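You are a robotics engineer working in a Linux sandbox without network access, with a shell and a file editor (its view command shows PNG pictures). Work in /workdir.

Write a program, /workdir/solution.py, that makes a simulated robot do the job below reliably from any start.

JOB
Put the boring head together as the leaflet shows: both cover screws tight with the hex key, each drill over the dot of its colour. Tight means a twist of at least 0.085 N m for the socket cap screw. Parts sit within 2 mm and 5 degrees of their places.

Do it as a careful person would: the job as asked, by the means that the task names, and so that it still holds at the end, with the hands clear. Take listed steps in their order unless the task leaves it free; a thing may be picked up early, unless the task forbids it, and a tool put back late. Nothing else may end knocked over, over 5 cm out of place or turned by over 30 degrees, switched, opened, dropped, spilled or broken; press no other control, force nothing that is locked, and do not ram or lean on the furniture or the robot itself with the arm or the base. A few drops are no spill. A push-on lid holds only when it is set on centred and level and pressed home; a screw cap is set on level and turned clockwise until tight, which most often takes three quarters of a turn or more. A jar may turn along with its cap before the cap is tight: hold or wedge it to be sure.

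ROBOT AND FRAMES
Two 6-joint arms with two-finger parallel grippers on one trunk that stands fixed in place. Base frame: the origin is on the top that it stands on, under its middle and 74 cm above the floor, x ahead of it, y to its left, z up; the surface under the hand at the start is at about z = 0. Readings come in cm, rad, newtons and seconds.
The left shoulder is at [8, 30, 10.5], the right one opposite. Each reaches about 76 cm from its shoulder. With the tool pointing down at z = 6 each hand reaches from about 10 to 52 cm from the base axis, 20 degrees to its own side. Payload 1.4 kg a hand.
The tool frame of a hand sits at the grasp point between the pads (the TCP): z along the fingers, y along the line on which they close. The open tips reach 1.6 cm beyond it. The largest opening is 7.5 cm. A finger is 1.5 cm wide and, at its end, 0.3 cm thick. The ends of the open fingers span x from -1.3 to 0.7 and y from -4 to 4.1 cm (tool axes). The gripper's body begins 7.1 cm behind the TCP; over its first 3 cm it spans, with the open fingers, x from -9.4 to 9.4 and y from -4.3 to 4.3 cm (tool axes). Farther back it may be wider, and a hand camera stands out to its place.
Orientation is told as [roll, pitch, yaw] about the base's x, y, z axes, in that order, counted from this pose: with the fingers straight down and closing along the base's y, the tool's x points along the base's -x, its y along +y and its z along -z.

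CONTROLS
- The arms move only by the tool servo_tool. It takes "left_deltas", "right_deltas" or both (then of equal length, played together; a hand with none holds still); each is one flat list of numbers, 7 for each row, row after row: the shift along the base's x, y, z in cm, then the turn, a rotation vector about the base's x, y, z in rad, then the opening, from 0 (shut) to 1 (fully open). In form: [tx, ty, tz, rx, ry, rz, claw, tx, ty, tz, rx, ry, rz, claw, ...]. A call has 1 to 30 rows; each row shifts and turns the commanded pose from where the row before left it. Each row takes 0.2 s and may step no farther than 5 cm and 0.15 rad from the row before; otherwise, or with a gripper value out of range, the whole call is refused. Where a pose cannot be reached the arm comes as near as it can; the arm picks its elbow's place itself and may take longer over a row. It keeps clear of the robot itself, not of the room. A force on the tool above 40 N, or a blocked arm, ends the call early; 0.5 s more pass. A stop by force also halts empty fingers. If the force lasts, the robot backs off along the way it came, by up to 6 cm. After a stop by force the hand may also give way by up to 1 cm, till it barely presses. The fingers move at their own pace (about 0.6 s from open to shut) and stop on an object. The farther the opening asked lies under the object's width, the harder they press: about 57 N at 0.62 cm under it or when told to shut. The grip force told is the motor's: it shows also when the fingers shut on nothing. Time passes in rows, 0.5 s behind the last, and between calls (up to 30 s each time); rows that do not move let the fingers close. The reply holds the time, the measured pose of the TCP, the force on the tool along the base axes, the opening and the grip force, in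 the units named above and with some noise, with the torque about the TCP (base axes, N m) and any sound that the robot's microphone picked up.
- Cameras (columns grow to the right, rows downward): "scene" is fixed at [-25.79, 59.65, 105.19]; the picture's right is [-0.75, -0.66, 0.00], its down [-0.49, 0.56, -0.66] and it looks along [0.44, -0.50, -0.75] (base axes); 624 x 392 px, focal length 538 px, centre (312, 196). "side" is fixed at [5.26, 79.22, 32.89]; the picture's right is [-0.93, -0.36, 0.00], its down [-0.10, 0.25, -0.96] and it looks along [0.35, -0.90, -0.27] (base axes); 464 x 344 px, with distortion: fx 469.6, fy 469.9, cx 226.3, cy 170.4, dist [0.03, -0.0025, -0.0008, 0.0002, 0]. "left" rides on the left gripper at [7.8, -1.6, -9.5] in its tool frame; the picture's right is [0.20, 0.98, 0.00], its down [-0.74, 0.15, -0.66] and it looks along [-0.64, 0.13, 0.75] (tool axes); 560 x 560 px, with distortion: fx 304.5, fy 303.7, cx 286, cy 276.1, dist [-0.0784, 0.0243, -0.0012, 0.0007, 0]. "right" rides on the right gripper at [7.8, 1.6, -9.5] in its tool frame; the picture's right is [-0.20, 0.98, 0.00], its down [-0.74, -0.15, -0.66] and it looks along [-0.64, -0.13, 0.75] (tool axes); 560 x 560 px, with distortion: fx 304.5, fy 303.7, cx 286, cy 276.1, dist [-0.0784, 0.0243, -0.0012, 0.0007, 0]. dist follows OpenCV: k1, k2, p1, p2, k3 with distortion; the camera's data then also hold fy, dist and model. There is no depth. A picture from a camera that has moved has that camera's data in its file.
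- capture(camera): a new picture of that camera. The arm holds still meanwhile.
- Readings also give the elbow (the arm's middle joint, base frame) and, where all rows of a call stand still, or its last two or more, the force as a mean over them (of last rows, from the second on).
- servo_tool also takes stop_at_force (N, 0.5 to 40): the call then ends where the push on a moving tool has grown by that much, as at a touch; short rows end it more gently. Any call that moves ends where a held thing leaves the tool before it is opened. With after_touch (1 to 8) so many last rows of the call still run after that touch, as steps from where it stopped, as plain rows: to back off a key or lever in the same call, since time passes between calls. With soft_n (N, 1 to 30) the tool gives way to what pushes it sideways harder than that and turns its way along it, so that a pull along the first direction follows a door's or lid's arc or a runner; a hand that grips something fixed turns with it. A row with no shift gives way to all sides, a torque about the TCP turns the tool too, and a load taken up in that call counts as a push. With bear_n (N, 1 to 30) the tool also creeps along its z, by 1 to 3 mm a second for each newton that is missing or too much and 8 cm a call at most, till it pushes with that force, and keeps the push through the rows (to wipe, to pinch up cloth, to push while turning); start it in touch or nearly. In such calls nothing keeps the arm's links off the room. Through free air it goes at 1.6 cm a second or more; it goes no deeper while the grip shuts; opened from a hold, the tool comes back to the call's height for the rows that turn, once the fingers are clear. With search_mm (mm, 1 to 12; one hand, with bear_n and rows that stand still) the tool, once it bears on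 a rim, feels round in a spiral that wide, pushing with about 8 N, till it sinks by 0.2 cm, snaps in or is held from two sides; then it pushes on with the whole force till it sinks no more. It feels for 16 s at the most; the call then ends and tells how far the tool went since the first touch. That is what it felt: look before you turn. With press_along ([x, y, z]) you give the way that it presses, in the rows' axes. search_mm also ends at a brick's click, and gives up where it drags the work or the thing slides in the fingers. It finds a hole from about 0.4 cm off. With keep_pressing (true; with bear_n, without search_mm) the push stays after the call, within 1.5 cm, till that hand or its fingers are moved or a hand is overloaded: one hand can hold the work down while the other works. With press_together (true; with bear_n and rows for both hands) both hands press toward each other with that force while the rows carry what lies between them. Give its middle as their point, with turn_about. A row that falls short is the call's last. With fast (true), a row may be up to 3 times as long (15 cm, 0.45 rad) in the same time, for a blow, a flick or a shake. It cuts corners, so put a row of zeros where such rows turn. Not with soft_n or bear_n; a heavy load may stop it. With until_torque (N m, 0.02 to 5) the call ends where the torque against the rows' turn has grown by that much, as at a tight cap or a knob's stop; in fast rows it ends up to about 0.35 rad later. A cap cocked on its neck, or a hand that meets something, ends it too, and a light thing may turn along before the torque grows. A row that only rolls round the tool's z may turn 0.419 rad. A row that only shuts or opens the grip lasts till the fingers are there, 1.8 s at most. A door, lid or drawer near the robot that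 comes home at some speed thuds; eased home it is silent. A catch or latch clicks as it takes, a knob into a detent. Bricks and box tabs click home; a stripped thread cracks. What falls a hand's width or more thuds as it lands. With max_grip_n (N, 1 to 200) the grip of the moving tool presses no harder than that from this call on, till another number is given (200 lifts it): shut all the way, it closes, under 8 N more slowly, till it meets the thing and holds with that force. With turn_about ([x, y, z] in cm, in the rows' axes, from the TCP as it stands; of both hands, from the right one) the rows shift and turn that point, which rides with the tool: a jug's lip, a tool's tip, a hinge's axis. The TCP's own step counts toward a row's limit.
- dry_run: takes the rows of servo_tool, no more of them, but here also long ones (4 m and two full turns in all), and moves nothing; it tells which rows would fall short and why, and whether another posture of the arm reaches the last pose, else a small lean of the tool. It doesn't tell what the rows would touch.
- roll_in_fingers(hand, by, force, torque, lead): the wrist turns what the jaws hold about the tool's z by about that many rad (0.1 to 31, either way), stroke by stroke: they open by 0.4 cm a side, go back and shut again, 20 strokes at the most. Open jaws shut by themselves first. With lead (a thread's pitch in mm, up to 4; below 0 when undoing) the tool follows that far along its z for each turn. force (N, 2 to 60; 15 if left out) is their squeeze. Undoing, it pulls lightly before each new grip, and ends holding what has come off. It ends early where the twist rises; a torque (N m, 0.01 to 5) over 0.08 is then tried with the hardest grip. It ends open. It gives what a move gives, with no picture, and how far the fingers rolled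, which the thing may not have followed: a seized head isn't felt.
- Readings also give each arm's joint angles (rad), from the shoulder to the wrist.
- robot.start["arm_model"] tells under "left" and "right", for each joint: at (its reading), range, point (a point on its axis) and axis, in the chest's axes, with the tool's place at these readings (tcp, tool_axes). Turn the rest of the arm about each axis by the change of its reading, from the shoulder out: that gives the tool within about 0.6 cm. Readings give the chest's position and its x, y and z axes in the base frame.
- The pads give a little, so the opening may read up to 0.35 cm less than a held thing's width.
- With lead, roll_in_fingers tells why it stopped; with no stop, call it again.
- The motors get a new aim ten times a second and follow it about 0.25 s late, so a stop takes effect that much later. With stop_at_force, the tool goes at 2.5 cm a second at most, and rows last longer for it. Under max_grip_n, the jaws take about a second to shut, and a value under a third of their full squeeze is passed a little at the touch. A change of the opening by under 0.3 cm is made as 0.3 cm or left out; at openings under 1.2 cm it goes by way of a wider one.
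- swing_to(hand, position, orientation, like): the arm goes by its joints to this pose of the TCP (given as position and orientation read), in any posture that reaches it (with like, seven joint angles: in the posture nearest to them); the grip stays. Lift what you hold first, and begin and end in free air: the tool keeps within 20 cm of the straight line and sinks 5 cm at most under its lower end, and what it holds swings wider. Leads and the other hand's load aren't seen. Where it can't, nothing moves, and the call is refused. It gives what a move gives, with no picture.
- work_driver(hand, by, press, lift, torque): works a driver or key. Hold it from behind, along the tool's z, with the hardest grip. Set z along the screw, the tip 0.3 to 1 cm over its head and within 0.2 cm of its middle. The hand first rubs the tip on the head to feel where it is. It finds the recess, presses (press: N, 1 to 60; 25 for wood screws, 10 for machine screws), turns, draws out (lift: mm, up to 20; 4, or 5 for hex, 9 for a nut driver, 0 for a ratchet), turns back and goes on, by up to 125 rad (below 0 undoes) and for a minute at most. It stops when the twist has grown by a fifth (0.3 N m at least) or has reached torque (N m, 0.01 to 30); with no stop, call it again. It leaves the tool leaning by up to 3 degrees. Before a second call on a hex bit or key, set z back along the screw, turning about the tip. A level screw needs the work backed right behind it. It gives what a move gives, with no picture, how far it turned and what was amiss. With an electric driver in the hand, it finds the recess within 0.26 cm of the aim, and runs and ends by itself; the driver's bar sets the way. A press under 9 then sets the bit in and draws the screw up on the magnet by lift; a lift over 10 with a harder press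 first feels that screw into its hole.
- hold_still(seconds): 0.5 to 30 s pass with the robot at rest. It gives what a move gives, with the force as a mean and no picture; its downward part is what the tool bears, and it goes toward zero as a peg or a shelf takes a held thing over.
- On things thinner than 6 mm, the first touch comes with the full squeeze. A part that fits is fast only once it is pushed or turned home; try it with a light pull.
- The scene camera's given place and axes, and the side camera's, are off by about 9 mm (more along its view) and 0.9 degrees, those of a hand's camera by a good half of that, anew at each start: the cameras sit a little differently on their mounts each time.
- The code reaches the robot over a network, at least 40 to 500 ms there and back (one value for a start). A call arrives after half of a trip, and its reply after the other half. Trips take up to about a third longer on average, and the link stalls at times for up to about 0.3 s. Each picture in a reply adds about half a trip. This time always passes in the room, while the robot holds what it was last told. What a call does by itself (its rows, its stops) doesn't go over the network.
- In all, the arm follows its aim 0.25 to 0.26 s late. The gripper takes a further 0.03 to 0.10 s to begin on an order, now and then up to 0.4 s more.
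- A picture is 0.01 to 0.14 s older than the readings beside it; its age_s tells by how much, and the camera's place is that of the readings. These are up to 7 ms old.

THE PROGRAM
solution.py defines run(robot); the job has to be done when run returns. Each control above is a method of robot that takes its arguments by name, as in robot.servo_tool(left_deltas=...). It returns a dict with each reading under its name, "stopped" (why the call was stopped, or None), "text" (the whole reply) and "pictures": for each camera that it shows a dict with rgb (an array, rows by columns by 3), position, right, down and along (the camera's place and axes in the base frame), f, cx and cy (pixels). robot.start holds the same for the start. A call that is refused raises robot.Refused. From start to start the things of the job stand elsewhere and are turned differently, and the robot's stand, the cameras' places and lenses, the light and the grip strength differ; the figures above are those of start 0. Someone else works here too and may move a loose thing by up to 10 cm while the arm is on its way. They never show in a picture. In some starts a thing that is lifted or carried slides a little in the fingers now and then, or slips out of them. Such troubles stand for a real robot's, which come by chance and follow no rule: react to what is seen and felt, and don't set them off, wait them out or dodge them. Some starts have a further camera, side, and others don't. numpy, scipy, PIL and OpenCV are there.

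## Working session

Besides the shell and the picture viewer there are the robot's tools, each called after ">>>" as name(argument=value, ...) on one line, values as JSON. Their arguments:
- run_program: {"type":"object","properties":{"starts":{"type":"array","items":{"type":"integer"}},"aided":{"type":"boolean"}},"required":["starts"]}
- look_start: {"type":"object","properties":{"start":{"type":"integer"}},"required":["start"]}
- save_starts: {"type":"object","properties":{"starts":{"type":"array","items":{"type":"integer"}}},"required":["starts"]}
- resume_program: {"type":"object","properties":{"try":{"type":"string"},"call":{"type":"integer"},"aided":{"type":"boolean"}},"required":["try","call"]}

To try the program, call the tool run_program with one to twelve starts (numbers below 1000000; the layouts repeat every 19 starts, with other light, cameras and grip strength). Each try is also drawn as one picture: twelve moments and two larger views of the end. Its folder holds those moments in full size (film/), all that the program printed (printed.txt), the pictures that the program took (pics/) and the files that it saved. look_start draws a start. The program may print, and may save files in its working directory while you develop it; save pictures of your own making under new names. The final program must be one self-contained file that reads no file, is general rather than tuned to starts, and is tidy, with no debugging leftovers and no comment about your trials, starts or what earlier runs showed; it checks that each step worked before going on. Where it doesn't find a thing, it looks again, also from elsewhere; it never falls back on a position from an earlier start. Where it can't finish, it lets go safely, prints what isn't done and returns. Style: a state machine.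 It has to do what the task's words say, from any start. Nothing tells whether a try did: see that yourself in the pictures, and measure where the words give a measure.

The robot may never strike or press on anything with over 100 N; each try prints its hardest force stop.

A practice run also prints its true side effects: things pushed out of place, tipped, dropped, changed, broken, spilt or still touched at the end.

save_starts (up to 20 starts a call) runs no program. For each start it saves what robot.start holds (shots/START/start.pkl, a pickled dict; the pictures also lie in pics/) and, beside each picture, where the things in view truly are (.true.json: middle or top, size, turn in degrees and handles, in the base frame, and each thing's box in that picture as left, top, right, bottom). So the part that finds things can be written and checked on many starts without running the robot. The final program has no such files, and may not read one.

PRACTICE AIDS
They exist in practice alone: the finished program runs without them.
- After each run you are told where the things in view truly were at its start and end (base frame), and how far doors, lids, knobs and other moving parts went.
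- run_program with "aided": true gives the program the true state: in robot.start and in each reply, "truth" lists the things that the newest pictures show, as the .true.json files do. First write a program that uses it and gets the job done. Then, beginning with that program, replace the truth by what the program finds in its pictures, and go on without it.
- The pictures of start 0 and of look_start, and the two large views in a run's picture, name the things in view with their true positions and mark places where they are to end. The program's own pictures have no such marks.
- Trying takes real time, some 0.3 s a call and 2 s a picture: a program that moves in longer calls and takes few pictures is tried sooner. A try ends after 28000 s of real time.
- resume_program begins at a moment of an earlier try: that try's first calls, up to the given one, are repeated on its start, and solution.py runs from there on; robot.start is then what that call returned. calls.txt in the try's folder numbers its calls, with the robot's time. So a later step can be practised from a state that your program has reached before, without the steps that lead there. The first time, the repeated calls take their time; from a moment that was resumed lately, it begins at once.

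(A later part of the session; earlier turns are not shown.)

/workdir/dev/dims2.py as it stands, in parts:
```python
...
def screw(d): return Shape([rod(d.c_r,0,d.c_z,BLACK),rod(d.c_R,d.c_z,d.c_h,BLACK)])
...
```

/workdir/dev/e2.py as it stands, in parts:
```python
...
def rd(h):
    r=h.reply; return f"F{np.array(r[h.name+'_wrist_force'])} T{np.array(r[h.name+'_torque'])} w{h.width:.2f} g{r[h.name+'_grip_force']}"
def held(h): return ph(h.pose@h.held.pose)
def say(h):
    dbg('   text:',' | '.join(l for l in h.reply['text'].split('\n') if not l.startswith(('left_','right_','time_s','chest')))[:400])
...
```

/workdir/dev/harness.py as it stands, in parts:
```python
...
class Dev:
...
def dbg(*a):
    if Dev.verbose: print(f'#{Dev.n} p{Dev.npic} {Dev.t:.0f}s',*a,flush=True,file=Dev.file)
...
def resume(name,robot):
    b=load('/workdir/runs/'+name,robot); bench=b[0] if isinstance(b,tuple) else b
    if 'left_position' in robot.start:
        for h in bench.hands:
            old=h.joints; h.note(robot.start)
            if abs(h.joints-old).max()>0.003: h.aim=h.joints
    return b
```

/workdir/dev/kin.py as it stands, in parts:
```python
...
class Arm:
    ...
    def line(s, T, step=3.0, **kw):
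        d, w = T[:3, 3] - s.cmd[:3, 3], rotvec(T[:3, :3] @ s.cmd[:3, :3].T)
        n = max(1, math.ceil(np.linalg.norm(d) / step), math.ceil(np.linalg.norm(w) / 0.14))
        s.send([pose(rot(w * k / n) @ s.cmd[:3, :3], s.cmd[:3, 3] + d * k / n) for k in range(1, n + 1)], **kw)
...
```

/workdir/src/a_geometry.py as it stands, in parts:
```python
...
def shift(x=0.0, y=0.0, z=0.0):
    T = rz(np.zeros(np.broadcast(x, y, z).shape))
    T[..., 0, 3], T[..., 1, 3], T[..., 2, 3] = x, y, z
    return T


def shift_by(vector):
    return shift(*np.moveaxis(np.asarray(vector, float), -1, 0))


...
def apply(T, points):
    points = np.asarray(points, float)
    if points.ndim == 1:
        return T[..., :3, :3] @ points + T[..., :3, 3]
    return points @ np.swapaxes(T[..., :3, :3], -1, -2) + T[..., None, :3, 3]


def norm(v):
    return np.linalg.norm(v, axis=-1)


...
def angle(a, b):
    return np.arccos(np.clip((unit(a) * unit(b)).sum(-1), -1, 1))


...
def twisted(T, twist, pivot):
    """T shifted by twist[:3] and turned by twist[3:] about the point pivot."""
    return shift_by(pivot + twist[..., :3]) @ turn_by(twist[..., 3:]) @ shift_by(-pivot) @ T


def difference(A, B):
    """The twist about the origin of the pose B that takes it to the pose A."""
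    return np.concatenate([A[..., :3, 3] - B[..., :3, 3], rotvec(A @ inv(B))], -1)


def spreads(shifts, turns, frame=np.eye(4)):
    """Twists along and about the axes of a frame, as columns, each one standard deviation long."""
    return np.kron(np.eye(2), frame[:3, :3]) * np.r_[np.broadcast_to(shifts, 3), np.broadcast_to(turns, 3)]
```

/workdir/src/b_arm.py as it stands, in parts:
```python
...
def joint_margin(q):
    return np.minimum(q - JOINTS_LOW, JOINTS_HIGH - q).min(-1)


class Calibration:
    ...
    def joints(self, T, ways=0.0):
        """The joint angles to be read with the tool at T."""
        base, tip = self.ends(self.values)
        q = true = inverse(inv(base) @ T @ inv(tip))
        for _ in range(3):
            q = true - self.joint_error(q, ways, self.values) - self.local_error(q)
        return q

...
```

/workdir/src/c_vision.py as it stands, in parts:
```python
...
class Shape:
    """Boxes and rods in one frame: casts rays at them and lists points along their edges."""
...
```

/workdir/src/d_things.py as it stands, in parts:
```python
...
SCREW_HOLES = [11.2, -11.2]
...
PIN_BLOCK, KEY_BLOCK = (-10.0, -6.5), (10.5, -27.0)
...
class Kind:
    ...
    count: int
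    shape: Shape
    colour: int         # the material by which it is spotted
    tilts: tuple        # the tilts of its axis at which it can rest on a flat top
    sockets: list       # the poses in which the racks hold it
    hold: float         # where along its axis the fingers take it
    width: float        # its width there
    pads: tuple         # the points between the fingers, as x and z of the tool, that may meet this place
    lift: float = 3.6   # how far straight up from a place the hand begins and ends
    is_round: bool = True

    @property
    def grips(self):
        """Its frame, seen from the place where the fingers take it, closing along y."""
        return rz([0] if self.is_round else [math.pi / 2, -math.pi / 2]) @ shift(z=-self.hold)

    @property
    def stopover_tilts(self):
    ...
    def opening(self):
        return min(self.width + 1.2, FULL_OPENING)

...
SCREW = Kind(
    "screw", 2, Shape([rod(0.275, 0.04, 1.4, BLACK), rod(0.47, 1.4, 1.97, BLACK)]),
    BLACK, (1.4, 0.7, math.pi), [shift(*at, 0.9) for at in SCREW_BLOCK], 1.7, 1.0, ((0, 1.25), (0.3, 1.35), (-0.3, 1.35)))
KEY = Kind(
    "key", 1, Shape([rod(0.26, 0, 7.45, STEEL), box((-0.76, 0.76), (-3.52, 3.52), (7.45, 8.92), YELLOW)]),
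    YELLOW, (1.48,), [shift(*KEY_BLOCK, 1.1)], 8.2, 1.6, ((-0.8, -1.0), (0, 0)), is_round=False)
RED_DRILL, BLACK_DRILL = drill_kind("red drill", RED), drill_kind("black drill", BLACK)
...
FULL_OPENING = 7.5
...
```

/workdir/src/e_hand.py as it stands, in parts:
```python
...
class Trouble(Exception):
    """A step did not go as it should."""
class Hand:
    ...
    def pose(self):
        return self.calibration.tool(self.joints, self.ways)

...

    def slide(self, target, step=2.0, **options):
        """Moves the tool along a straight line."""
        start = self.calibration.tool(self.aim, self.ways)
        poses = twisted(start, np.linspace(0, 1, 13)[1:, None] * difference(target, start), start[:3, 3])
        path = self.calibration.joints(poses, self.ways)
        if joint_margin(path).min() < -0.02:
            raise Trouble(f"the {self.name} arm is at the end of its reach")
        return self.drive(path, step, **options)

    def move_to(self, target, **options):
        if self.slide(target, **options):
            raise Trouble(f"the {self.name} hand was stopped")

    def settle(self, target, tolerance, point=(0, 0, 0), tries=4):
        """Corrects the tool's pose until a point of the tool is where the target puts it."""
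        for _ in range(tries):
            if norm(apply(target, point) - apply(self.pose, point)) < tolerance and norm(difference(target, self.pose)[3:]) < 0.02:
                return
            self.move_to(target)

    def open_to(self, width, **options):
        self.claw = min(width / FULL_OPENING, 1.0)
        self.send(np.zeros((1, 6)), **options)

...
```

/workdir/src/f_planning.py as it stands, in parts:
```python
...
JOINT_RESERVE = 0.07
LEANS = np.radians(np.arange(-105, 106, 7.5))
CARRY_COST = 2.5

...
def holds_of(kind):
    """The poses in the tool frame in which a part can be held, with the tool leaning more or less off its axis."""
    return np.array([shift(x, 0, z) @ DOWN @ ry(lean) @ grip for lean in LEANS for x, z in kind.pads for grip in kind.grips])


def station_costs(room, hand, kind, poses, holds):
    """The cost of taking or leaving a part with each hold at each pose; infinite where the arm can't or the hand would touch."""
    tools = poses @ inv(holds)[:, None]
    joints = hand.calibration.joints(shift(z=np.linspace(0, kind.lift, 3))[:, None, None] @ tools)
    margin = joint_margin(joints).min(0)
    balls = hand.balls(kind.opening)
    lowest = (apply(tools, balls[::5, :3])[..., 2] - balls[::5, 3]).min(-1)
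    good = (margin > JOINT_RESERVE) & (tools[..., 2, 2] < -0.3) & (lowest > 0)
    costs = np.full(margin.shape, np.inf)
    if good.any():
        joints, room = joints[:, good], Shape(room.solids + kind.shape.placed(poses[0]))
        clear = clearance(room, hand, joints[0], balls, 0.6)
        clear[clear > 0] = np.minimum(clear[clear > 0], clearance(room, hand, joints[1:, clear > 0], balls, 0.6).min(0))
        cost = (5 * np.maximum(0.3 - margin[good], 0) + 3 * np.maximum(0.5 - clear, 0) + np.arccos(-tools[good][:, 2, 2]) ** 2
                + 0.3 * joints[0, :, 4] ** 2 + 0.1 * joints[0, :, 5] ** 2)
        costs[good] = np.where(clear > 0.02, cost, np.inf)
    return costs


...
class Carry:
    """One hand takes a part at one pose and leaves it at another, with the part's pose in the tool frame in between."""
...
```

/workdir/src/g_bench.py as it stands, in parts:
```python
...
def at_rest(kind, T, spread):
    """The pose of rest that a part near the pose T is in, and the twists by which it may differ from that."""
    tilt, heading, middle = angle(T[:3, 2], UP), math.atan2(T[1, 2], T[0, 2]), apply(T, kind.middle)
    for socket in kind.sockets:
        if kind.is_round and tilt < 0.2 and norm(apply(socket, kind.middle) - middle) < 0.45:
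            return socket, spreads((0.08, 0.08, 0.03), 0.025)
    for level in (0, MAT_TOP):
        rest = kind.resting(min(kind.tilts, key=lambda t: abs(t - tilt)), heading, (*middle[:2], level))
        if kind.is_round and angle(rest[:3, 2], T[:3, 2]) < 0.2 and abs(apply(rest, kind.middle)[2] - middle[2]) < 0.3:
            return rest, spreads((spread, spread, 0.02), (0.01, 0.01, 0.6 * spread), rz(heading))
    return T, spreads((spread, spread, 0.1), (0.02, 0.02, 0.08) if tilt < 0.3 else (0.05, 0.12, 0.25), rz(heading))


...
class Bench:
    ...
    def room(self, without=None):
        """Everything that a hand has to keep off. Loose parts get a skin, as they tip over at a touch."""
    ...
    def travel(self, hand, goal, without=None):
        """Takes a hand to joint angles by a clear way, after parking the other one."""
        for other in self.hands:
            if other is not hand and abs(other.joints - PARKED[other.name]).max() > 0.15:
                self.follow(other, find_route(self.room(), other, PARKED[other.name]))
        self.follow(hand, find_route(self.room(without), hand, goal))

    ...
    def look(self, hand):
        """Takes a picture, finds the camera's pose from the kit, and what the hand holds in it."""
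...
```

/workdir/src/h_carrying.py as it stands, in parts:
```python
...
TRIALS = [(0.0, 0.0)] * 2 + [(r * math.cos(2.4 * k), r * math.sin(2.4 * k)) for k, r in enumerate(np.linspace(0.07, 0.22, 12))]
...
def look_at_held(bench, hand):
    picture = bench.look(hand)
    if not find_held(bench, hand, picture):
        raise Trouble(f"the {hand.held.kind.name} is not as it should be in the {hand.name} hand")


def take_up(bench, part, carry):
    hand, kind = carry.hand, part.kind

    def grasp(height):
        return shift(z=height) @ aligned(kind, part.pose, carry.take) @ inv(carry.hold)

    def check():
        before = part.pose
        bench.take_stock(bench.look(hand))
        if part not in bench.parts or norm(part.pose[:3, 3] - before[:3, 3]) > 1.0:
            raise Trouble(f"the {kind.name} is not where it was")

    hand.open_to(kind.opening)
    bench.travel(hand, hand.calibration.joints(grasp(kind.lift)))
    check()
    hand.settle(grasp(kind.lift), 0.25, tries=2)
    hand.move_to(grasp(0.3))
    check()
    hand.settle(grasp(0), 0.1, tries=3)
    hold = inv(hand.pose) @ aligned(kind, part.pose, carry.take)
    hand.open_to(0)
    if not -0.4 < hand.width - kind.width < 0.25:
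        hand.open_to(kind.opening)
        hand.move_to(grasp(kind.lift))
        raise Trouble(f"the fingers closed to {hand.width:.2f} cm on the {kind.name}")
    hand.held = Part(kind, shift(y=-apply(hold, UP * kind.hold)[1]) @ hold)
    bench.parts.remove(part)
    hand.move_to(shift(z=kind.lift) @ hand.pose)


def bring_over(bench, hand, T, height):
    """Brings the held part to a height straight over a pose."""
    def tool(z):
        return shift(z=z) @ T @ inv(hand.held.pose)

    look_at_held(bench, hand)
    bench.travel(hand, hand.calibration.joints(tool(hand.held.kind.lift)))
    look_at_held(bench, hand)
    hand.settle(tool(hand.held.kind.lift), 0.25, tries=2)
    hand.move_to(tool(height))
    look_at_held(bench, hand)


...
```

```bash
cd /workdir && python - <<'E'
import re
def sub(f,a,b):
    s=open(f).read(); assert s.count(a)==1,(f,a,s.count(a)); open(f,'w').write(s.replace(a,b))
sub('src/d_things.py','''    lift: float = 3.6   # how far straight up from a place the hand begins and ends
''','''    leans: tuple = tuple(np.radians(np.arange(-105, 106, 7.5)))     # of the tool, off its axis
    lift: float = 3.6   # how far straight up from a place the hand begins and ends
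''')
sub('src/d_things.py','''    "key", 1, Shape([rod(0.26, 0, 7.45, STEEL), box((-0.76, 0.76), (-3.52, 3.52), (7.45, 8.92), YELLOW)]),
    YELLOW, (1.48,), [shift(*KEY_BLOCK, 1.1)], 8.2, 1.6, ((-0.8, -1.0), (0, 0)), is_round=False)''','''    "key", 1, Shape([rod(0.28, 0, 7.46, STEEL), box((-0.76, 0.76), (-3.52, 3.52), (7.46, 8.94), YELLOW)]),
    YELLOW, (1.48,), [shift(*KEY_BLOCK, 1.1)] + SCREW.sockets, 8.2, 1.35, ((-1.5, -2.5),), leans=(0.2,), lift=5.8, is_round=False)''')
sub('src/d_things.py',"return min(self.width + 1.2, FULL_OPENING)","return min(self.width + (1.2 if self.is_round else 2.0), FULL_OPENING)")
sub('src/f_planning.py',"LEANS = np.radians(np.arange(-105, 106, 7.5))\n","")
sub('src/f_planning.py',"for lean in LEANS for","for lean in kind.leans for")
sub('src/f_planning.py',"np.linspace(0, kind.lift, 3)","np.linspace(0, 3.2, 3)")
sub('src/e_hand.py','''    def slide(self, target, step=2.0, **options):
        """Moves the tool along a straight line."""
        start = self.calibration.tool(self.aim, self.ways)
        poses = twisted(start, np.linspace(0, 1, 13)[1:, None] * difference(target, start), start[:3, 3])
        path = self.calibration.joints(poses, self.ways)
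        if joint_margin(path).min() < -0.02:
            raise Trouble(f"the {self.name} arm is at the end of its reach")
        return self.drive(path, step, **options)
''','''    def joints_for(self, T):
        """The joint angles for a tool pose, which leans outward, about the foot of a held part, if the arm can't reach it otherwise."""
        outward = apply(rz(self.calibration.joints(T)[0]), (0, -1, 0))
        pivot = (T @ self.held.pose if self.held else T)[:3, 3]
        options = self.calibration.joints(twisted(T, np.linspace(0, 0.3, 31)[:, None] * np.r_[0, 0, 0, outward], pivot), self.ways)
        margins = np.minimum(joint_margin(options), 0.03)
        if margins.max() < -0.02:
            raise Trouble(f"the {self.name} arm is at the end of its reach")
        return options[np.argmax(margins - np.linspace(0, 0.03, 31))]

    def slide(self, target, step=2.0, **options):
        """Moves the tool along a straight line."""
        start = self.calibration.tool(self.aim, self.ways)
        poses = twisted(start, np.linspace(0, 1, 9)[1:, None] * difference(target, start), start[:3, 3])
        return self.drive([self.joints_for(T) for T in poses], step, **options)
''')
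sub('src/e_hand.py','''    def settle(self, target, tolerance, point=(0, 0, 0), tries=4):
        """Corrects the tool's pose until a point of the tool is where the target puts it."""
        for _ in range(tries):
            if norm(apply(target, point) - apply(self.pose, point)) < tolerance and norm(difference(target, self.pose)[3:]) < 0.02:
                return
            self.move_to(target)
''','''    def settle(self, target, tolerance, tries=4):
        """Corrects the tool's pose until the TCP, or the foot of the held part, is where the target puts it."""
        target, point = self.calibration.tool(self.joints_for(target), self.ways), self.held.pose if self.held else np.eye(4)
        for _ in range(tries):
            gap = difference(target @ point, self.pose @ point)
            if norm(gap[:3] * (1, 1, 0.6)) < tolerance and norm(gap[3:]) < 0.02:
                return
            self.move_to(target)
''')
sub('src/h_carrying.py',"hand.calibration.joints(grasp(kind.lift))","hand.joints_for(grasp(kind.lift))")
sub('src/h_carrying.py',"hand.calibration.joints(tool(hand.held.kind.lift))","hand.joints_for(tool(hand.held.kind.lift))")
sub('src/h_carrying.py','''    if not -0.4 < hand.width - kind.width < 0.25:
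        hand.open_to(kind.opening)
        hand.move_to(grasp(kind.lift))
        raise Trouble(f"the fingers closed to {hand.width:.2f} cm on the {kind.name}")''','''    if not -0.4 < hand.width - kind.width < 0.25:
        trouble = Trouble(f"the fingers closed to {hand.width:.2f} cm on the {kind.name}")
        hand.open_to(kind.opening)
        hand.move_to(grasp(kind.lift))
        raise trouble''')
sub('src/g_bench.py','''    """The pose of rest that a part near the pose T is in, and the twists by which it may differ from that."""
    tilt, heading, middle = angle(T[:3, 2], UP), math.atan2(T[1, 2], T[0, 2]), apply(T, kind.middle)
    for socket in kind.sockets:
        if kind.is_round and tilt < 0.2 and norm(apply(socket, kind.middle) - middle) < 0.45:
            return socket, spreads((0.08, 0.08, 0.03), 0.025)
''','''    """The pose of rest that a part near the pose T is in, and the twists about its middle by which it may differ from that."""
    tilt, heading, middle = angle(T[:3, 2], UP), math.atan2(T[1, 2], T[0, 2]), apply(T, kind.middle)
    for socket in kind.sockets:
        if kind is KEY and tilt < 0.25 and norm(socket[:3, 3] - T[:3, 3]) < 0.8:
            freedom = spreads(0.02, (0.05, 0.05, 0.1))
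            freedom[:3] += np.cross(freedom[3:].T, kind.middle - 0.6 * UP).T
            return shift_by(socket[:3, 3] + 0.6 * (UP - T[:3, 2]) - T[:3, 3]) @ T, freedom
        if kind.is_round and tilt < 0.2 and norm(apply(socket, kind.middle) - middle) < 0.45:
            return socket, spreads((0.08, 0.08, 0.03), 0.025)
''')
E
cat > src/i_key.py <<'E'
# ---------------------------------------------------------------------------
# Driving a screw with the key
# ---------------------------------------------------------------------------

SIXTH_TURN = math.pi / 3
SOCKET_DEPTH = 0.37
KEY_PRESS = 0.8         # how far below the head's top the key's tip is sent


class Driver:
    """Turns a screw home stroke by stroke, drawing the key out of the socket for each way back."""

    def __init__(self, bench, hand, screw):
        self.bench, self.hand = bench, hand
        self.centre = np.array([0.0, min(SCREW_HOLES, key=lambda y: abs(y - screw.pose[1, 3]))])
        self.top = screw.pose[2, 3] + SCREW.length      # of the head, as the key's tip reads on it
        self.start, self.stroke = self.longest_stroke(hand, hand.held.pose, self.centre)
        self.spin, self.misses, self.strokes = self.start, 0, 0

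    @staticmethod
    def longest_stroke(hand, hold, centre):
        """The key's spin at the start of the longest stroke that the arm can make, and that stroke; None if it can make none."""
        spins = np.arange(48) * SIXTH_TURN / 8
        poses = shift(*centre, np.array([4.8, 6.4]))[:, None] @ rz(spins) @ inv(hold)
        margins = joint_margin(hand.calibration.joints(poses)).min(0)
        for sixths in (3, 2, 1):
            worst = np.min([np.roll(margins, k) for k in range(8 * sixths + 1)], 0)
            if worst.max() > 0.04:
                return spins[worst.argmax()], sixths * SIXTH_TURN
        return None

    def tool(self, place, height, spin):
        return shift(*place, height) @ rz(spin) @ inv(self.hand.held.pose)

    @property
    def tip(self):
        return (self.hand.pose @ self.hand.held.pose)[:3, 3]

    @property
    def engaged(self):
        return -0.55 < self.tip[2] - self.top < -0.22 and norm(self.tip[:2] - self.centre) < 0.35

    def turn(self, place, height, spin, **options):
        path = [self.hand.joints_for(T) for T in self.tool(place, height, np.linspace(self.spin, spin, 20)[1:])]
        stopped, self.spin = self.hand.drive(path, turn=0.14, touching=True, **options), spin
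        if stopped:
            T = self.hand.pose @ self.hand.held.pose
            self.spin += math.remainder(math.atan2(T[1, 0], T[0, 0]) - spin, 2 * math.pi)
        return stopped

    def dip(self, place):
        self.hand.settle(self.tool(place, self.top + 0.4, self.spin), 0.06, tries=3)
        self.hand.move_to(self.tool(place, self.top - KEY_PRESS, self.spin), step=0.4, touching=True)

    def draw_out(self):
        self.hand.move_to(self.tool(self.centre, self.top + 0.6, self.spin))

    def feel_top(self):
        self.dip(self.centre + (0.3, 0))
        self.top = self.tip[2]
        self.draw_out()

    def make_stroke(self):
        """Tells whether the stroke ended on a rise of the twist."""
        look_at_held(self.bench, self.hand)
        place = self.centre + TRIALS[self.misses % len(TRIALS)]
        self.dip(place)
        landed = self.tip[:2]
        stiff = self.turn(place, self.top - KEY_PRESS, self.start - SIXTH_TURN, until_torque=0.12)
        if not self.engaged:
            self.misses += 1
            return False
        self.centre = self.centre + (landed - self.centre) * (0.5 if self.strokes else 1)
        self.misses, self.strokes = 0, self.strokes + 1
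        if not stiff and self.stroke > SIXTH_TURN:
            stiff = self.turn(self.centre, self.top - KEY_PRESS, self.start - self.stroke, until_torque=0.12)
        if self.engaged:
            self.top = self.tip[2] + SOCKET_DEPTH
        return bool(stiff)

    def go_back(self):
        self.draw_out()
        self.turn(self.centre, self.top + 0.6, self.start)
E
cat > dev/e3.py <<'E'
from e2 import *
_t=Driver.turn
def t(d,*a,**o):
    s=_t(d,*a,**o)
    if o: dbg('  turned',bool(s),held(d.hand),f'top {d.top:.2f} c{d.centre}',rd(d.hand),d.hand.joints[5].round(2))
    return s
Driver.turn=t
def drive(b,h,screw):
    d=Driver(b,h,screw); dbg(d.start,d.stroke)
    b.travel(h,h.joints_for(d.tool(d.centre,d.top+1.5,d.start))); look_at_held(b,h); d.feel_top()
    for k in range(40):
        if d.make_stroke(): break
        d.go_back()
    return d
def main(robot):
    Dev.verbose=1
    b=resume('017_start3/s313.pkl',robot); h=b.hands[1]
    for p in b.parts:
        if p.kind is SCREW and p.seated: p.pose=shift(0,p.pose[1,3],4.0)
    key=[p for p in b.parts if p.kind is KEY][0]
    holds=holds_of(KEY)
    costs=station_costs(b.room(key),h,KEY,key.pose[None],holds); dbg(costs,ph(key.pose))
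    c=Carry(h,holds[costs.argmin()],key.pose,None,0)
    take_up(b,key,c); dbg('taken',rd(h),ph(key.pose)); look_at_held(b,h); dbg(h.held.pose)
    d=drive(b,h,[p for p in b.parts if p.kind is SCREW and p.seated and p.pose[1,3]<0][0])
    h.move_to(d.tool(d.centre,d.top-KEY_PRESS,d.spin),touching=True)
    for k in range(25):
        d.turn(d.centre,d.top-KEY_PRESS,d.spin-0.04); T=h.pose@h.held.pose
        dbg(f'a {d.spin:.3f} is {math.atan2(T[1,0],T[0,0]):.3f}',held(h),rd(h))
        if h.reply['right_torque'][2]>1.2 or h.reply['stopped'] or h.joints[5]<-2: break
    say(h); b.look(h)
E
```

```text
(no output)
```

>>> resume_program(try="017_start3", call=313)

```text
start 3: the program ran to its end; ended at 650 s after 151 calls; force stops 0; side effects: head key is still touched; picture: runs/027_start3/film.png
truly, at the start (base frame, cm): geared spindle middle [40.6, 22.2, 3.5], turned -77.0 degrees; red dowel drill middle [34.5, -18.0, 4.1], turned -90.0 degrees; geared spindle middle [44.8, 36.0, 3.5], turned -28.0 degrees; black dowel drill middle [34.5, -22.4, 4.1], turned -90.0 degrees; geared spindle middle [39.9, 29.7, 3.5], turned -78.0 degrees; red dowel drill middle [29.5, -26.8, 4.1], turned -90.0 degrees; geared spindle middle [21.6, 14.2, 3.5], turned 78.0 degrees; black dowel drill middle [29.5, -18.0, 4.1], turned -90.0 degrees; geared spindle middle [18.2, 21.3, 3.5], turned 65.0 degrees; red dowel drill middle [34.5, -26.8, 4.1], turned -90.0 degrees; geared spindle middle [16.6, 32.3, 3.5], turned 171.0 degrees; black dowel drill middle [29.5, -22.4, 4.1], turned -90.0 degrees; gear cover plate middle [43.3, 5.0, 2.2], turned -89.0 degrees; brass index pin middle [17.6, 13.8, 3.4], turned 12.0 degrees; socket cap screw middle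 [18.6, 1.0, 1.3], turned -141.0 degrees; socket cap screw middle [19.7, 3.8, 1.3], turned 54.0 degrees
truly, at the end (base frame, cm): geared spindle middle [32.5, 0.2, 4.7], turned -134.0 degrees; red dowel drill middle [34.5, -18.0, 4.1], turned -90.0 degrees; geared spindle middle [32.6, 13.0, 4.7], turned -107.0 degrees; black dowel drill middle [34.5, -22.4, 4.1], turned -90.0 degrees; geared spindle middle [32.5, 6.6, 4.7], turned -156.0 degrees; red dowel drill middle [29.5, -26.8, 4.1], turned -90.0 degrees; geared spindle middle [32.5, -3.0, 4.7], turned 52.0 degrees; black dowel drill middle [29.5, -18.0, 4.1], turned -90.0 degrees; geared spindle middle [32.5, 3.4, 4.7], turned -8.0 degrees; red dowel drill middle [34.5, -26.8, 4.1], turned -90.0 degrees; geared spindle middle [32.5, 9.8, 4.7], turned -150.0 degrees; black dowel drill middle [29.5, -22.4, 4.1], turned -90.0 degrees; gear cover plate middle [32.5, 5.0, 4.5], turned -90.0 degrees; brass index pin middle [17.6, 13.8, 3.4], turned 12.0 degrees; socket cap screw middle [32.5, -6.2, 4.5], turned -5.0 degrees; socket cap screw middle [32.6, 16.2, 5.0], turned -178.0 degrees
real 634s cpu 7s calls 464 pics 100
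```

```bash
cd /workdir && cat runs/027_start3/log.txt | grep -v held | cut -c1-170; grep held runs/027_start3/log.txt | head -4 | cut -c1-200
```

```text
#313 p82 0s [[0.46]
 [0.25]] [10.66 -27.10 0.98] t0.6 h176
#322 p84 428s taken F[-3.2 -1.9 -2.5] T[ 0.01 -0.1   0.05] w1.28 g51.2 [10.66 -27.10 0.98] t0.6 h176
#323 p85 428s [[ 0.   -0.98 -0.2   0.09]
 [-1.    0.   -0.02  0.17]
 [ 0.02  0.2  -0.98  5.59]
 [ 0.    0.    0.    1.  ]]
#323 p85 428s 0.7853981633974483 3.141592653589793
#329 p86 435s   touch [  0.3  -11.2    5.17] [0.28 -11.24 5.71] t0.6 h-120 F[ 1.9  1.7 15.2] T[-0.13  0.29 -0.06] w1.28 g50.5
#335 p87 440s   touch [ -0.   -11.2    4.91] [-0.08 -11.20 5.65] t0.4 h-106 F[ 0.4  0.9 18.4] T[-0.14  0.38  0.02] w1.28 g50.7
#336 p87 442s   turned False [-0.03 -11.14 5.66] t0.4 h-113 top 5.71 c[  0.  -11.2] F[ 0.6 -0.2 15.5] T[0.01 0.18 0.06] w1.28 g50.8 0.59
#343 p88 450s   touch [ -0.   -11.2    4.91] [0.01 -11.22 5.61] t0.4 h-160 F[-0.5 -0.1 16.3] T[-0.1   0.29 -0.09] w1.28 g50.7
#344 p88 452s   turned False [-0.07 -11.21 5.62] t0.5 h-116 top 5.71 c[  0.  -11.2] F[-0.8 -1.5 14.4] T[0.01 0.19 0.02] w1.28 g51.0 0.61
#349 p89 458s   touch [  0.07 -11.2    4.91] [0.01 -11.27 5.36] t0.2 h-105 F[ 3.7  1.4 11.1] T[-0.1   0.24  0.03] w1.28 g51.0
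#350 p89 460s   turned False [-0.15 -11.36 5.31] t0.3 h-33 top 5.71 c[  0.  -11.2] F[ 1.8  1.7 12.3] T[-0.08  0.18  0.04] w1.28 g50.7 0.6
#351 p89 464s   turned False [-0.09 -11.09 5.30] t0.6 h-74 top 5.71 c[  0.01 -11.27] F[-3.5 -2.7  5.6] T[-0.12 -0.06  0.08] w1.28 g51.1 -1.47
#358 p90 475s   touch [  0.01 -11.27   4.87] [0.02 -11.25 5.32] t0.4 h-109 F[ 1.9  1.9 10.9] T[-0.12  0.31 -0.06] w1.28 g51.2
#359 p90 477s   turned False [-0.07 -11.36 5.29] t0.2 h-26 top 5.67 c[  0.01 -11.27] F[ 0.8  0.5 11.2] T[-0.03  0.14  0.03] w1.28 g50.6 0.61
#360 p90 481s   turned False [-0.11 -11.06 5.28] t0.5 h-70 top 5.67 c[  0.01 -11.26] F[-4.  -3.8  5.6] T[-0.08  0.05  0.09] w1.28 g51.5 -1.47
#367 p91 491s   touch [  0.01 -11.26   4.85] [0.02 -11.26 5.28] t0.3 h-124 F[ 2.8  0.6 13.2] T[-0.08  0.3   0.05] w1.28 g51.4
#368 p91 494s   turned False [-0.10 -11.30 5.23] t0.2 h-74 top 5.65 c[  0.01 -11.26] F[ 1.3  1.1 10.9] T[-0.03  0.12  0.04] w1.28 g51.5 0.61
#369 p91 498s   turned False [-0.05 -11.09 5.24] t0.4 h-99 top 5.65 c[  0.02 -11.26] F[-4.3 -2.6  6.9] T[-0.14 -0.04  0.06] w1.28 g50.4 -1.46
#374 p92 507s   touch [  0.02 -11.26   4.81] [-0.04 -11.15 5.24] t0.5 h-91 F[ 3.1  1.  10.7] T[-0.09  0.28  0.  ] w1.28 g51.2
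#375 p92 510s   turned False [-0.07 -11.26 5.18] t0.5 h-132 top 5.61 c[  0.02 -11.26] F[-3.1 -2.3  7. ] T[0.08 0.09 0.09] w1.28 g50.5 0.6
#376 p92 513s   turned False [-0.09 -11.12 5.21] t0.4 h-160 top 5.61 c[ -0.01 -11.21] F[-0.7 -0.5  6.5] T[-0.05 -0.02  0.05] w1.28 g51.3 -1.47
#382 p93 523s   touch [ -0.01 -11.21   4.78] [-0.03 -11.16 5.20] t0.3 h-120 F[ 1.3 -0.1 11.9] T[-0.02  0.27 -0.08] w1.28 g51.1
#383 p93 525s   turned False [-0.04 -11.18 5.15] t0.2 h-83 top 5.58 c[ -0.01 -11.21] F[ 1.9  2.  11.6] T[-0.04  0.11  0.07] w1.28 g50.3 0.6
#384 p93 529s   turned False [-0.07 -11.12 5.18] t0.3 h-144 top 5.58 c[ -0.02 -11.18] F[ 2.1  2.9 11.8] T[-0.23  0.11  0.08] w1.28 g51.6 -1.47
#391 p94 539s   touch [ -0.02 -11.18   4.75] [-0.10 -11.12 5.20] t0.4 h-72 F[1.1 0.9 9.3] T[ 0.    0.23 -0.02] w1.28 g51.1
#392 p94 542s   turned False [0.04 -11.14 5.15] t0.4 h-150 top 5.55 c[ -0.02 -11.18] F[-3.2 -2.9  4.7] T[0.01 0.06 0.06] w1.28 g51.0 0.6
#393 p94 546s   turned False [-0.02 -11.19 5.19] t0.3 h-180 top 5.55 c[ -0.06 -11.15] F[2.  2.2 8.3] T[-0.14  0.    0.04] w1.28 g51.0 -1.46
#400 p95 557s   touch [ -0.06 -11.15   4.76] [-0.07 -11.11 5.18] t0.2 h-115 F[ 2.9  2.8 11.9] T[-0.07  0.21 -0.08] w1.28 g50.5
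#401 p95 560s   turned False [0.04 -11.09 5.13] t0.6 h-163 top 5.56 c[ -0.06 -11.15] F[-1.9 -2.2 10.2] T[0.03 0.14 0.07] w1.28 g51.2 0.61
#402 p95 564s   turned False [0.01 -11.20 5.15] t0.4 h119 top 5.56 c[ -0.07 -11.13] F[-3.6 -4.2  2.4] T[-0.04 -0.08  0.08] w1.28 g50.7 -1.46
#409 p96 574s   touch [ -0.07 -11.13   4.72] [-0.01 -11.12 5.13] t0.1 h-128 F[ 1.3  3.3 10.9] T[-0.1   0.18 -0.01] w1.28 g50.5
#410 p96 576s   turned False [0.04 -11.05 5.05] t0.6 h-166 top 5.52 c[ -0.07 -11.13] F[ 2.8  2.5 11.9] T[-0.03  0.15  0.08] w1.28 g50.5 0.6
#411 p96 580s   turned False [0.06 -11.25 5.07] t0.4 h136 top 5.52 c[ -0.04 -11.12] F[-3.6 -3.3  5.7] T[-0.14 -0.05  0.04] w1.28 g51.2 -1.46
#418 p97 590s   touch [ -0.04 -11.12   4.64] [-0.03 -11.21 5.05] t0.4 h-140 F[ 2.5  2.3 10.6] T[-0.13  0.19 -0.07] w1.28 g51.2
#419 p97 593s   turned False [0.08 -11.06 5.04] t0.5 h-171 top 5.44 c[ -0.04 -11.12] F[2.7 2.7 8.2] T[-0.04  0.1   0.04] w1.28 g50.9 0.61
#420 p97 597s   turned False [0.05 -11.23 5.07] t0.5 h134 top 5.44 c[ -0.03 -11.17] F[-1.3 -1.   2.3] T[-0.08 -0.11  0.07] w1.28 g50.4 -1.46
#426 p98 606s   touch [ -0.03 -11.17   4.64] [-0.01 -11.14 5.03] t0.3 h-146 F[ 1.7  2.5 10.9] T[-0.13  0.22 -0.04] w1.28 g51.7
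#427 p98 609s   turned False [0.02 -11.05 4.97] t0.6 h-162 top 5.44 c[ -0.03 -11.17] F[-3.7 -3.4  7.8] T[0.06 0.04 0.04] w1.28 g51.7 0.61
#428 p98 613s   turned False [-0.00 -11.18 4.97] t0.7 h151 top 5.44 c[ -0.02 -11.16] F[-3.9 -4.8  4.3] T[-0.04 -0.04  0.09] w1.28 g51.1 -1.46
#435 p99 623s   touch [ -0.02 -11.16   4.54] [-0.01 -11.15 5.02] t0.3 h178 F[ 1.4  2.  12.4] T[-0.14  0.22 -0.02] w1.28 g51.0
#436 p99 625s   turned False [-0.03 -11.05 4.94] t0.5 h-149 top 5.34 c[ -0.02 -11.16] F[-3.1 -2.8  6.3] T[-0.01  0.14  0.07] w1.28 g50.7 0.6
#437 p99 627s   !! servo_tool stopped in row 6 (right hand): the torque grew by the amount asked; the commanded pose is now the measured one []
#437 p99 627s   turned True [0.09 -11.15 5.02] t0.7 h176 top 5.34 c[ -0.01 -11.15] F[-0.6 -0.1  0.8] T[-0.01  0.02  0.02] w1.28 g50.6 -0.1
#438 p99 628s   touch [ -0.01 -11.15   4.59] [0.13 -11.17 4.96] t0.5 h177 F[-3.8 -2.6  5.9] T[ 0.01 -0.05 -0.02] w1.28 g51.2
#439 p99 629s a -1.008 is -0.997 [0.11 -11.15 4.96] t0.6 h-160 F[ 1.8  2.1 10.8] T[-0.03  0.03  0.17] w1.28 g51.3
#440 p99 630s a -1.048 is -1.025 [0.10 -11.16 4.95] t0.6 h-171 F[ 1.9  1.5 10.4] T[ 0.   -0.02  0.25] w1.28 g51.0
#441 p99 631s a -1.088 is -1.061 [0.12 -11.17 4.95] t0.6 h-170 F[ 2.3  1.2 11.1] T[-0.01  0.    0.3 ] w1.28 g51.5
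#442 p99 632s a -1.128 is -1.103 [0.11 -11.17 4.95] t0.6 h-173 F[ 1.8  1.3 10.8] T[-0.02 -0.03  0.26] w1.28 g51.2
#443 p99 632s a -1.168 is -1.137 [0.12 -11.19 4.94] t0.5 h-175 F[-3.1 -2.5  7.2] T[ 0.06 -0.13  0.36] w1.28 g50.8
#444 p99 633s a -1.208 is -1.175 [0.10 -11.21 4.93] t0.6 h-173 F[ 1.   1.1 11.9] T[-0.01 -0.05  0.35] w1.28 g51.0
#445 p99 634s a -1.248 is -1.211 [0.12 -11.22 4.96] t0.5 h174 F[ 1.2  2.1 10.9] T[-0.01 -0.12  0.44] w1.28 g50.9
#446 p99 635s a -1.288 is -1.249 [0.09 -11.17 4.94] t0.6 h-175 F[ 0.3 -0.7 10.7] T[ 0.05 -0.22  0.31] w1.28 g51.1
#447 p99 636s a -1.328 is -1.287 [0.10 -11.17 4.95] t0.6 h-166 F[ 0.5 -1.3  9.9] T[-0.1  -0.19  0.38] w1.28 g50.7
#448 p99 637s a -1.368 is -1.322 [0.11 -11.18 4.95] t0.5 h-167 F[ 0.6  1.9 10.1] T[-0.05 -0.24  0.42] w1.28 g50.7
#449 p99 638s a -1.408 is -1.361 [0.12 -11.16 4.97] t0.5 h-176 F[-3.3 -2.7  6.1] T[ 0.   -0.23  0.44] w1.28 g51.1
#450 p99 638s a -1.448 is -1.403 [0.11 -11.17 4.98] t0.6 h-179 F[-2.7 -3.2  7. ] T[ 0.03 -0.22  0.49] w1.28 g50.9
#451 p99 639s a -1.488 is -1.441 [0.08 -11.18 4.94] t0.4 h177 F[-2.6 -4.1  7.1] T[ 0.   -0.27  0.47] w1.28 g51.0
#452 p99 640s a -1.528 is -1.476 [0.09 -11.18 4.96] t0.5 h168 F[ 2.5  1.6 10.7] T[ 0.04 -0.15  0.56] w1.28 g50.8
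#453 p99 641s a -1.568 is -1.513 [0.13 -11.21 4.96] t0.4 h156 F[-4.1 -3.8  5.4] T[ 0.04 -0.29  0.56] w1.28 g51.4
#454 p99 642s a -1.608 is -1.547 [0.11 -11.21 4.95] t0.5 h160 F[-2.7 -3.1  7. ] T[ 0.04 -0.34  0.55] w1.28 g51.3
#455 p99 643s a -1.648 is -1.591 [0.11 -11.20 4.96] t0.5 h159 F[-2.6 -3.5  5.5] T[ 0.03 -0.34  0.6 ] w1.28 g51.4
#456 p99 644s a -1.688 is -1.624 [0.12 -11.22 4.96] t0.5 h170 F[-0.2  0.9  8.9] T[-0.25 -0.26  0.65] w1.28 g50.9
#457 p99 644s a -1.728 is -1.667 [0.11 -11.22 4.96] t0.4 h161 F[-4.5 -3.6  5.7] T[ 0.01 -0.37  0.68] w1.28 g51.2
#458 p99 645s a -1.768 is -1.703 [0.09 -11.22 4.96] t0.4 h157 F[-2.9 -3.7  5.4] T[-0.07 -0.34  0.7 ] w1.28 g51.2
#459 p99 646s a -1.808 is -1.740 [0.10 -11.20 4.97] t0.6 h152 F[-2.7 -4.4  6. ] T[ 0.01 -0.34  0.73] w1.28 g50.6
#460 p99 647s a -1.848 is -1.773 [0.10 -11.22 4.98] t0.5 h129 F[-3.6 -3.5  6.2] T[ 0.06 -0.37  0.75] w1.28 g51.6
#461 p99 648s a -1.888 is -1.817 [0.10 -11.22 4.96] t0.6 h147 F[-3.1 -5.   4.9] T[ 0.01 -0.34  0.84] w1.28 g50.9
#462 p99 649s a -1.928 is -1.849 [0.10 -11.20 4.94] t0.7 h158 F[-0.8 -3.   8.5] T[-0.11  0.13  0.83] w1.28 g51.1
#463 p99 650s a -1.968 is -1.891 [0.08 -11.23 4.95] t0.6 h134 F[-4.  -4.8  6.3] T[ 0.04 -0.36  0.83] w1.28 g51.1
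#463 p99 650s    text: right joints allow a turn about the tool's z of: [0.873, -3.316]
#323 p85 428s held True firm s0.60 n106 e3.2 slid s0.69 [-0.01  0.04  0.13] [ 1.9 -0.4  0.1] [-0.04  0.04 -0.02] [-1.   0.1 -0. ] [10.62 -27.07 6.52] t0.5 h21
#326 p86 431s held True firm s0.64 n103 e0.9 slid s0.71 [-0.02  0.02  0.25] [ 1.2  0.8 -0.4] [ 0.01 -0.01  0.01] [0.  0.  0.1] [-0.05 -11.29 7.55] t0.2 h40
#331 p87 436s held True firm s0.67 n104 e0.6 slid s0.72 [-0.01  0.02  0.23] [ 0.7  0.6 -0.4] [ 0.01 -0.01  0.01] [ 0.  -0.2  0. ] [0.10 -11.25 6.16] t0.5 h-91
#339 p88 445s held True firm s0.66 n106 e2.1 slid s0.73 [-0.01  0.02  0.28] [ 1.3  1.  -0.3] [0.03 0.   0.01] [-0.1  0.7  0.2] [0.17 -11.35 6.33] t1.2 h136
```

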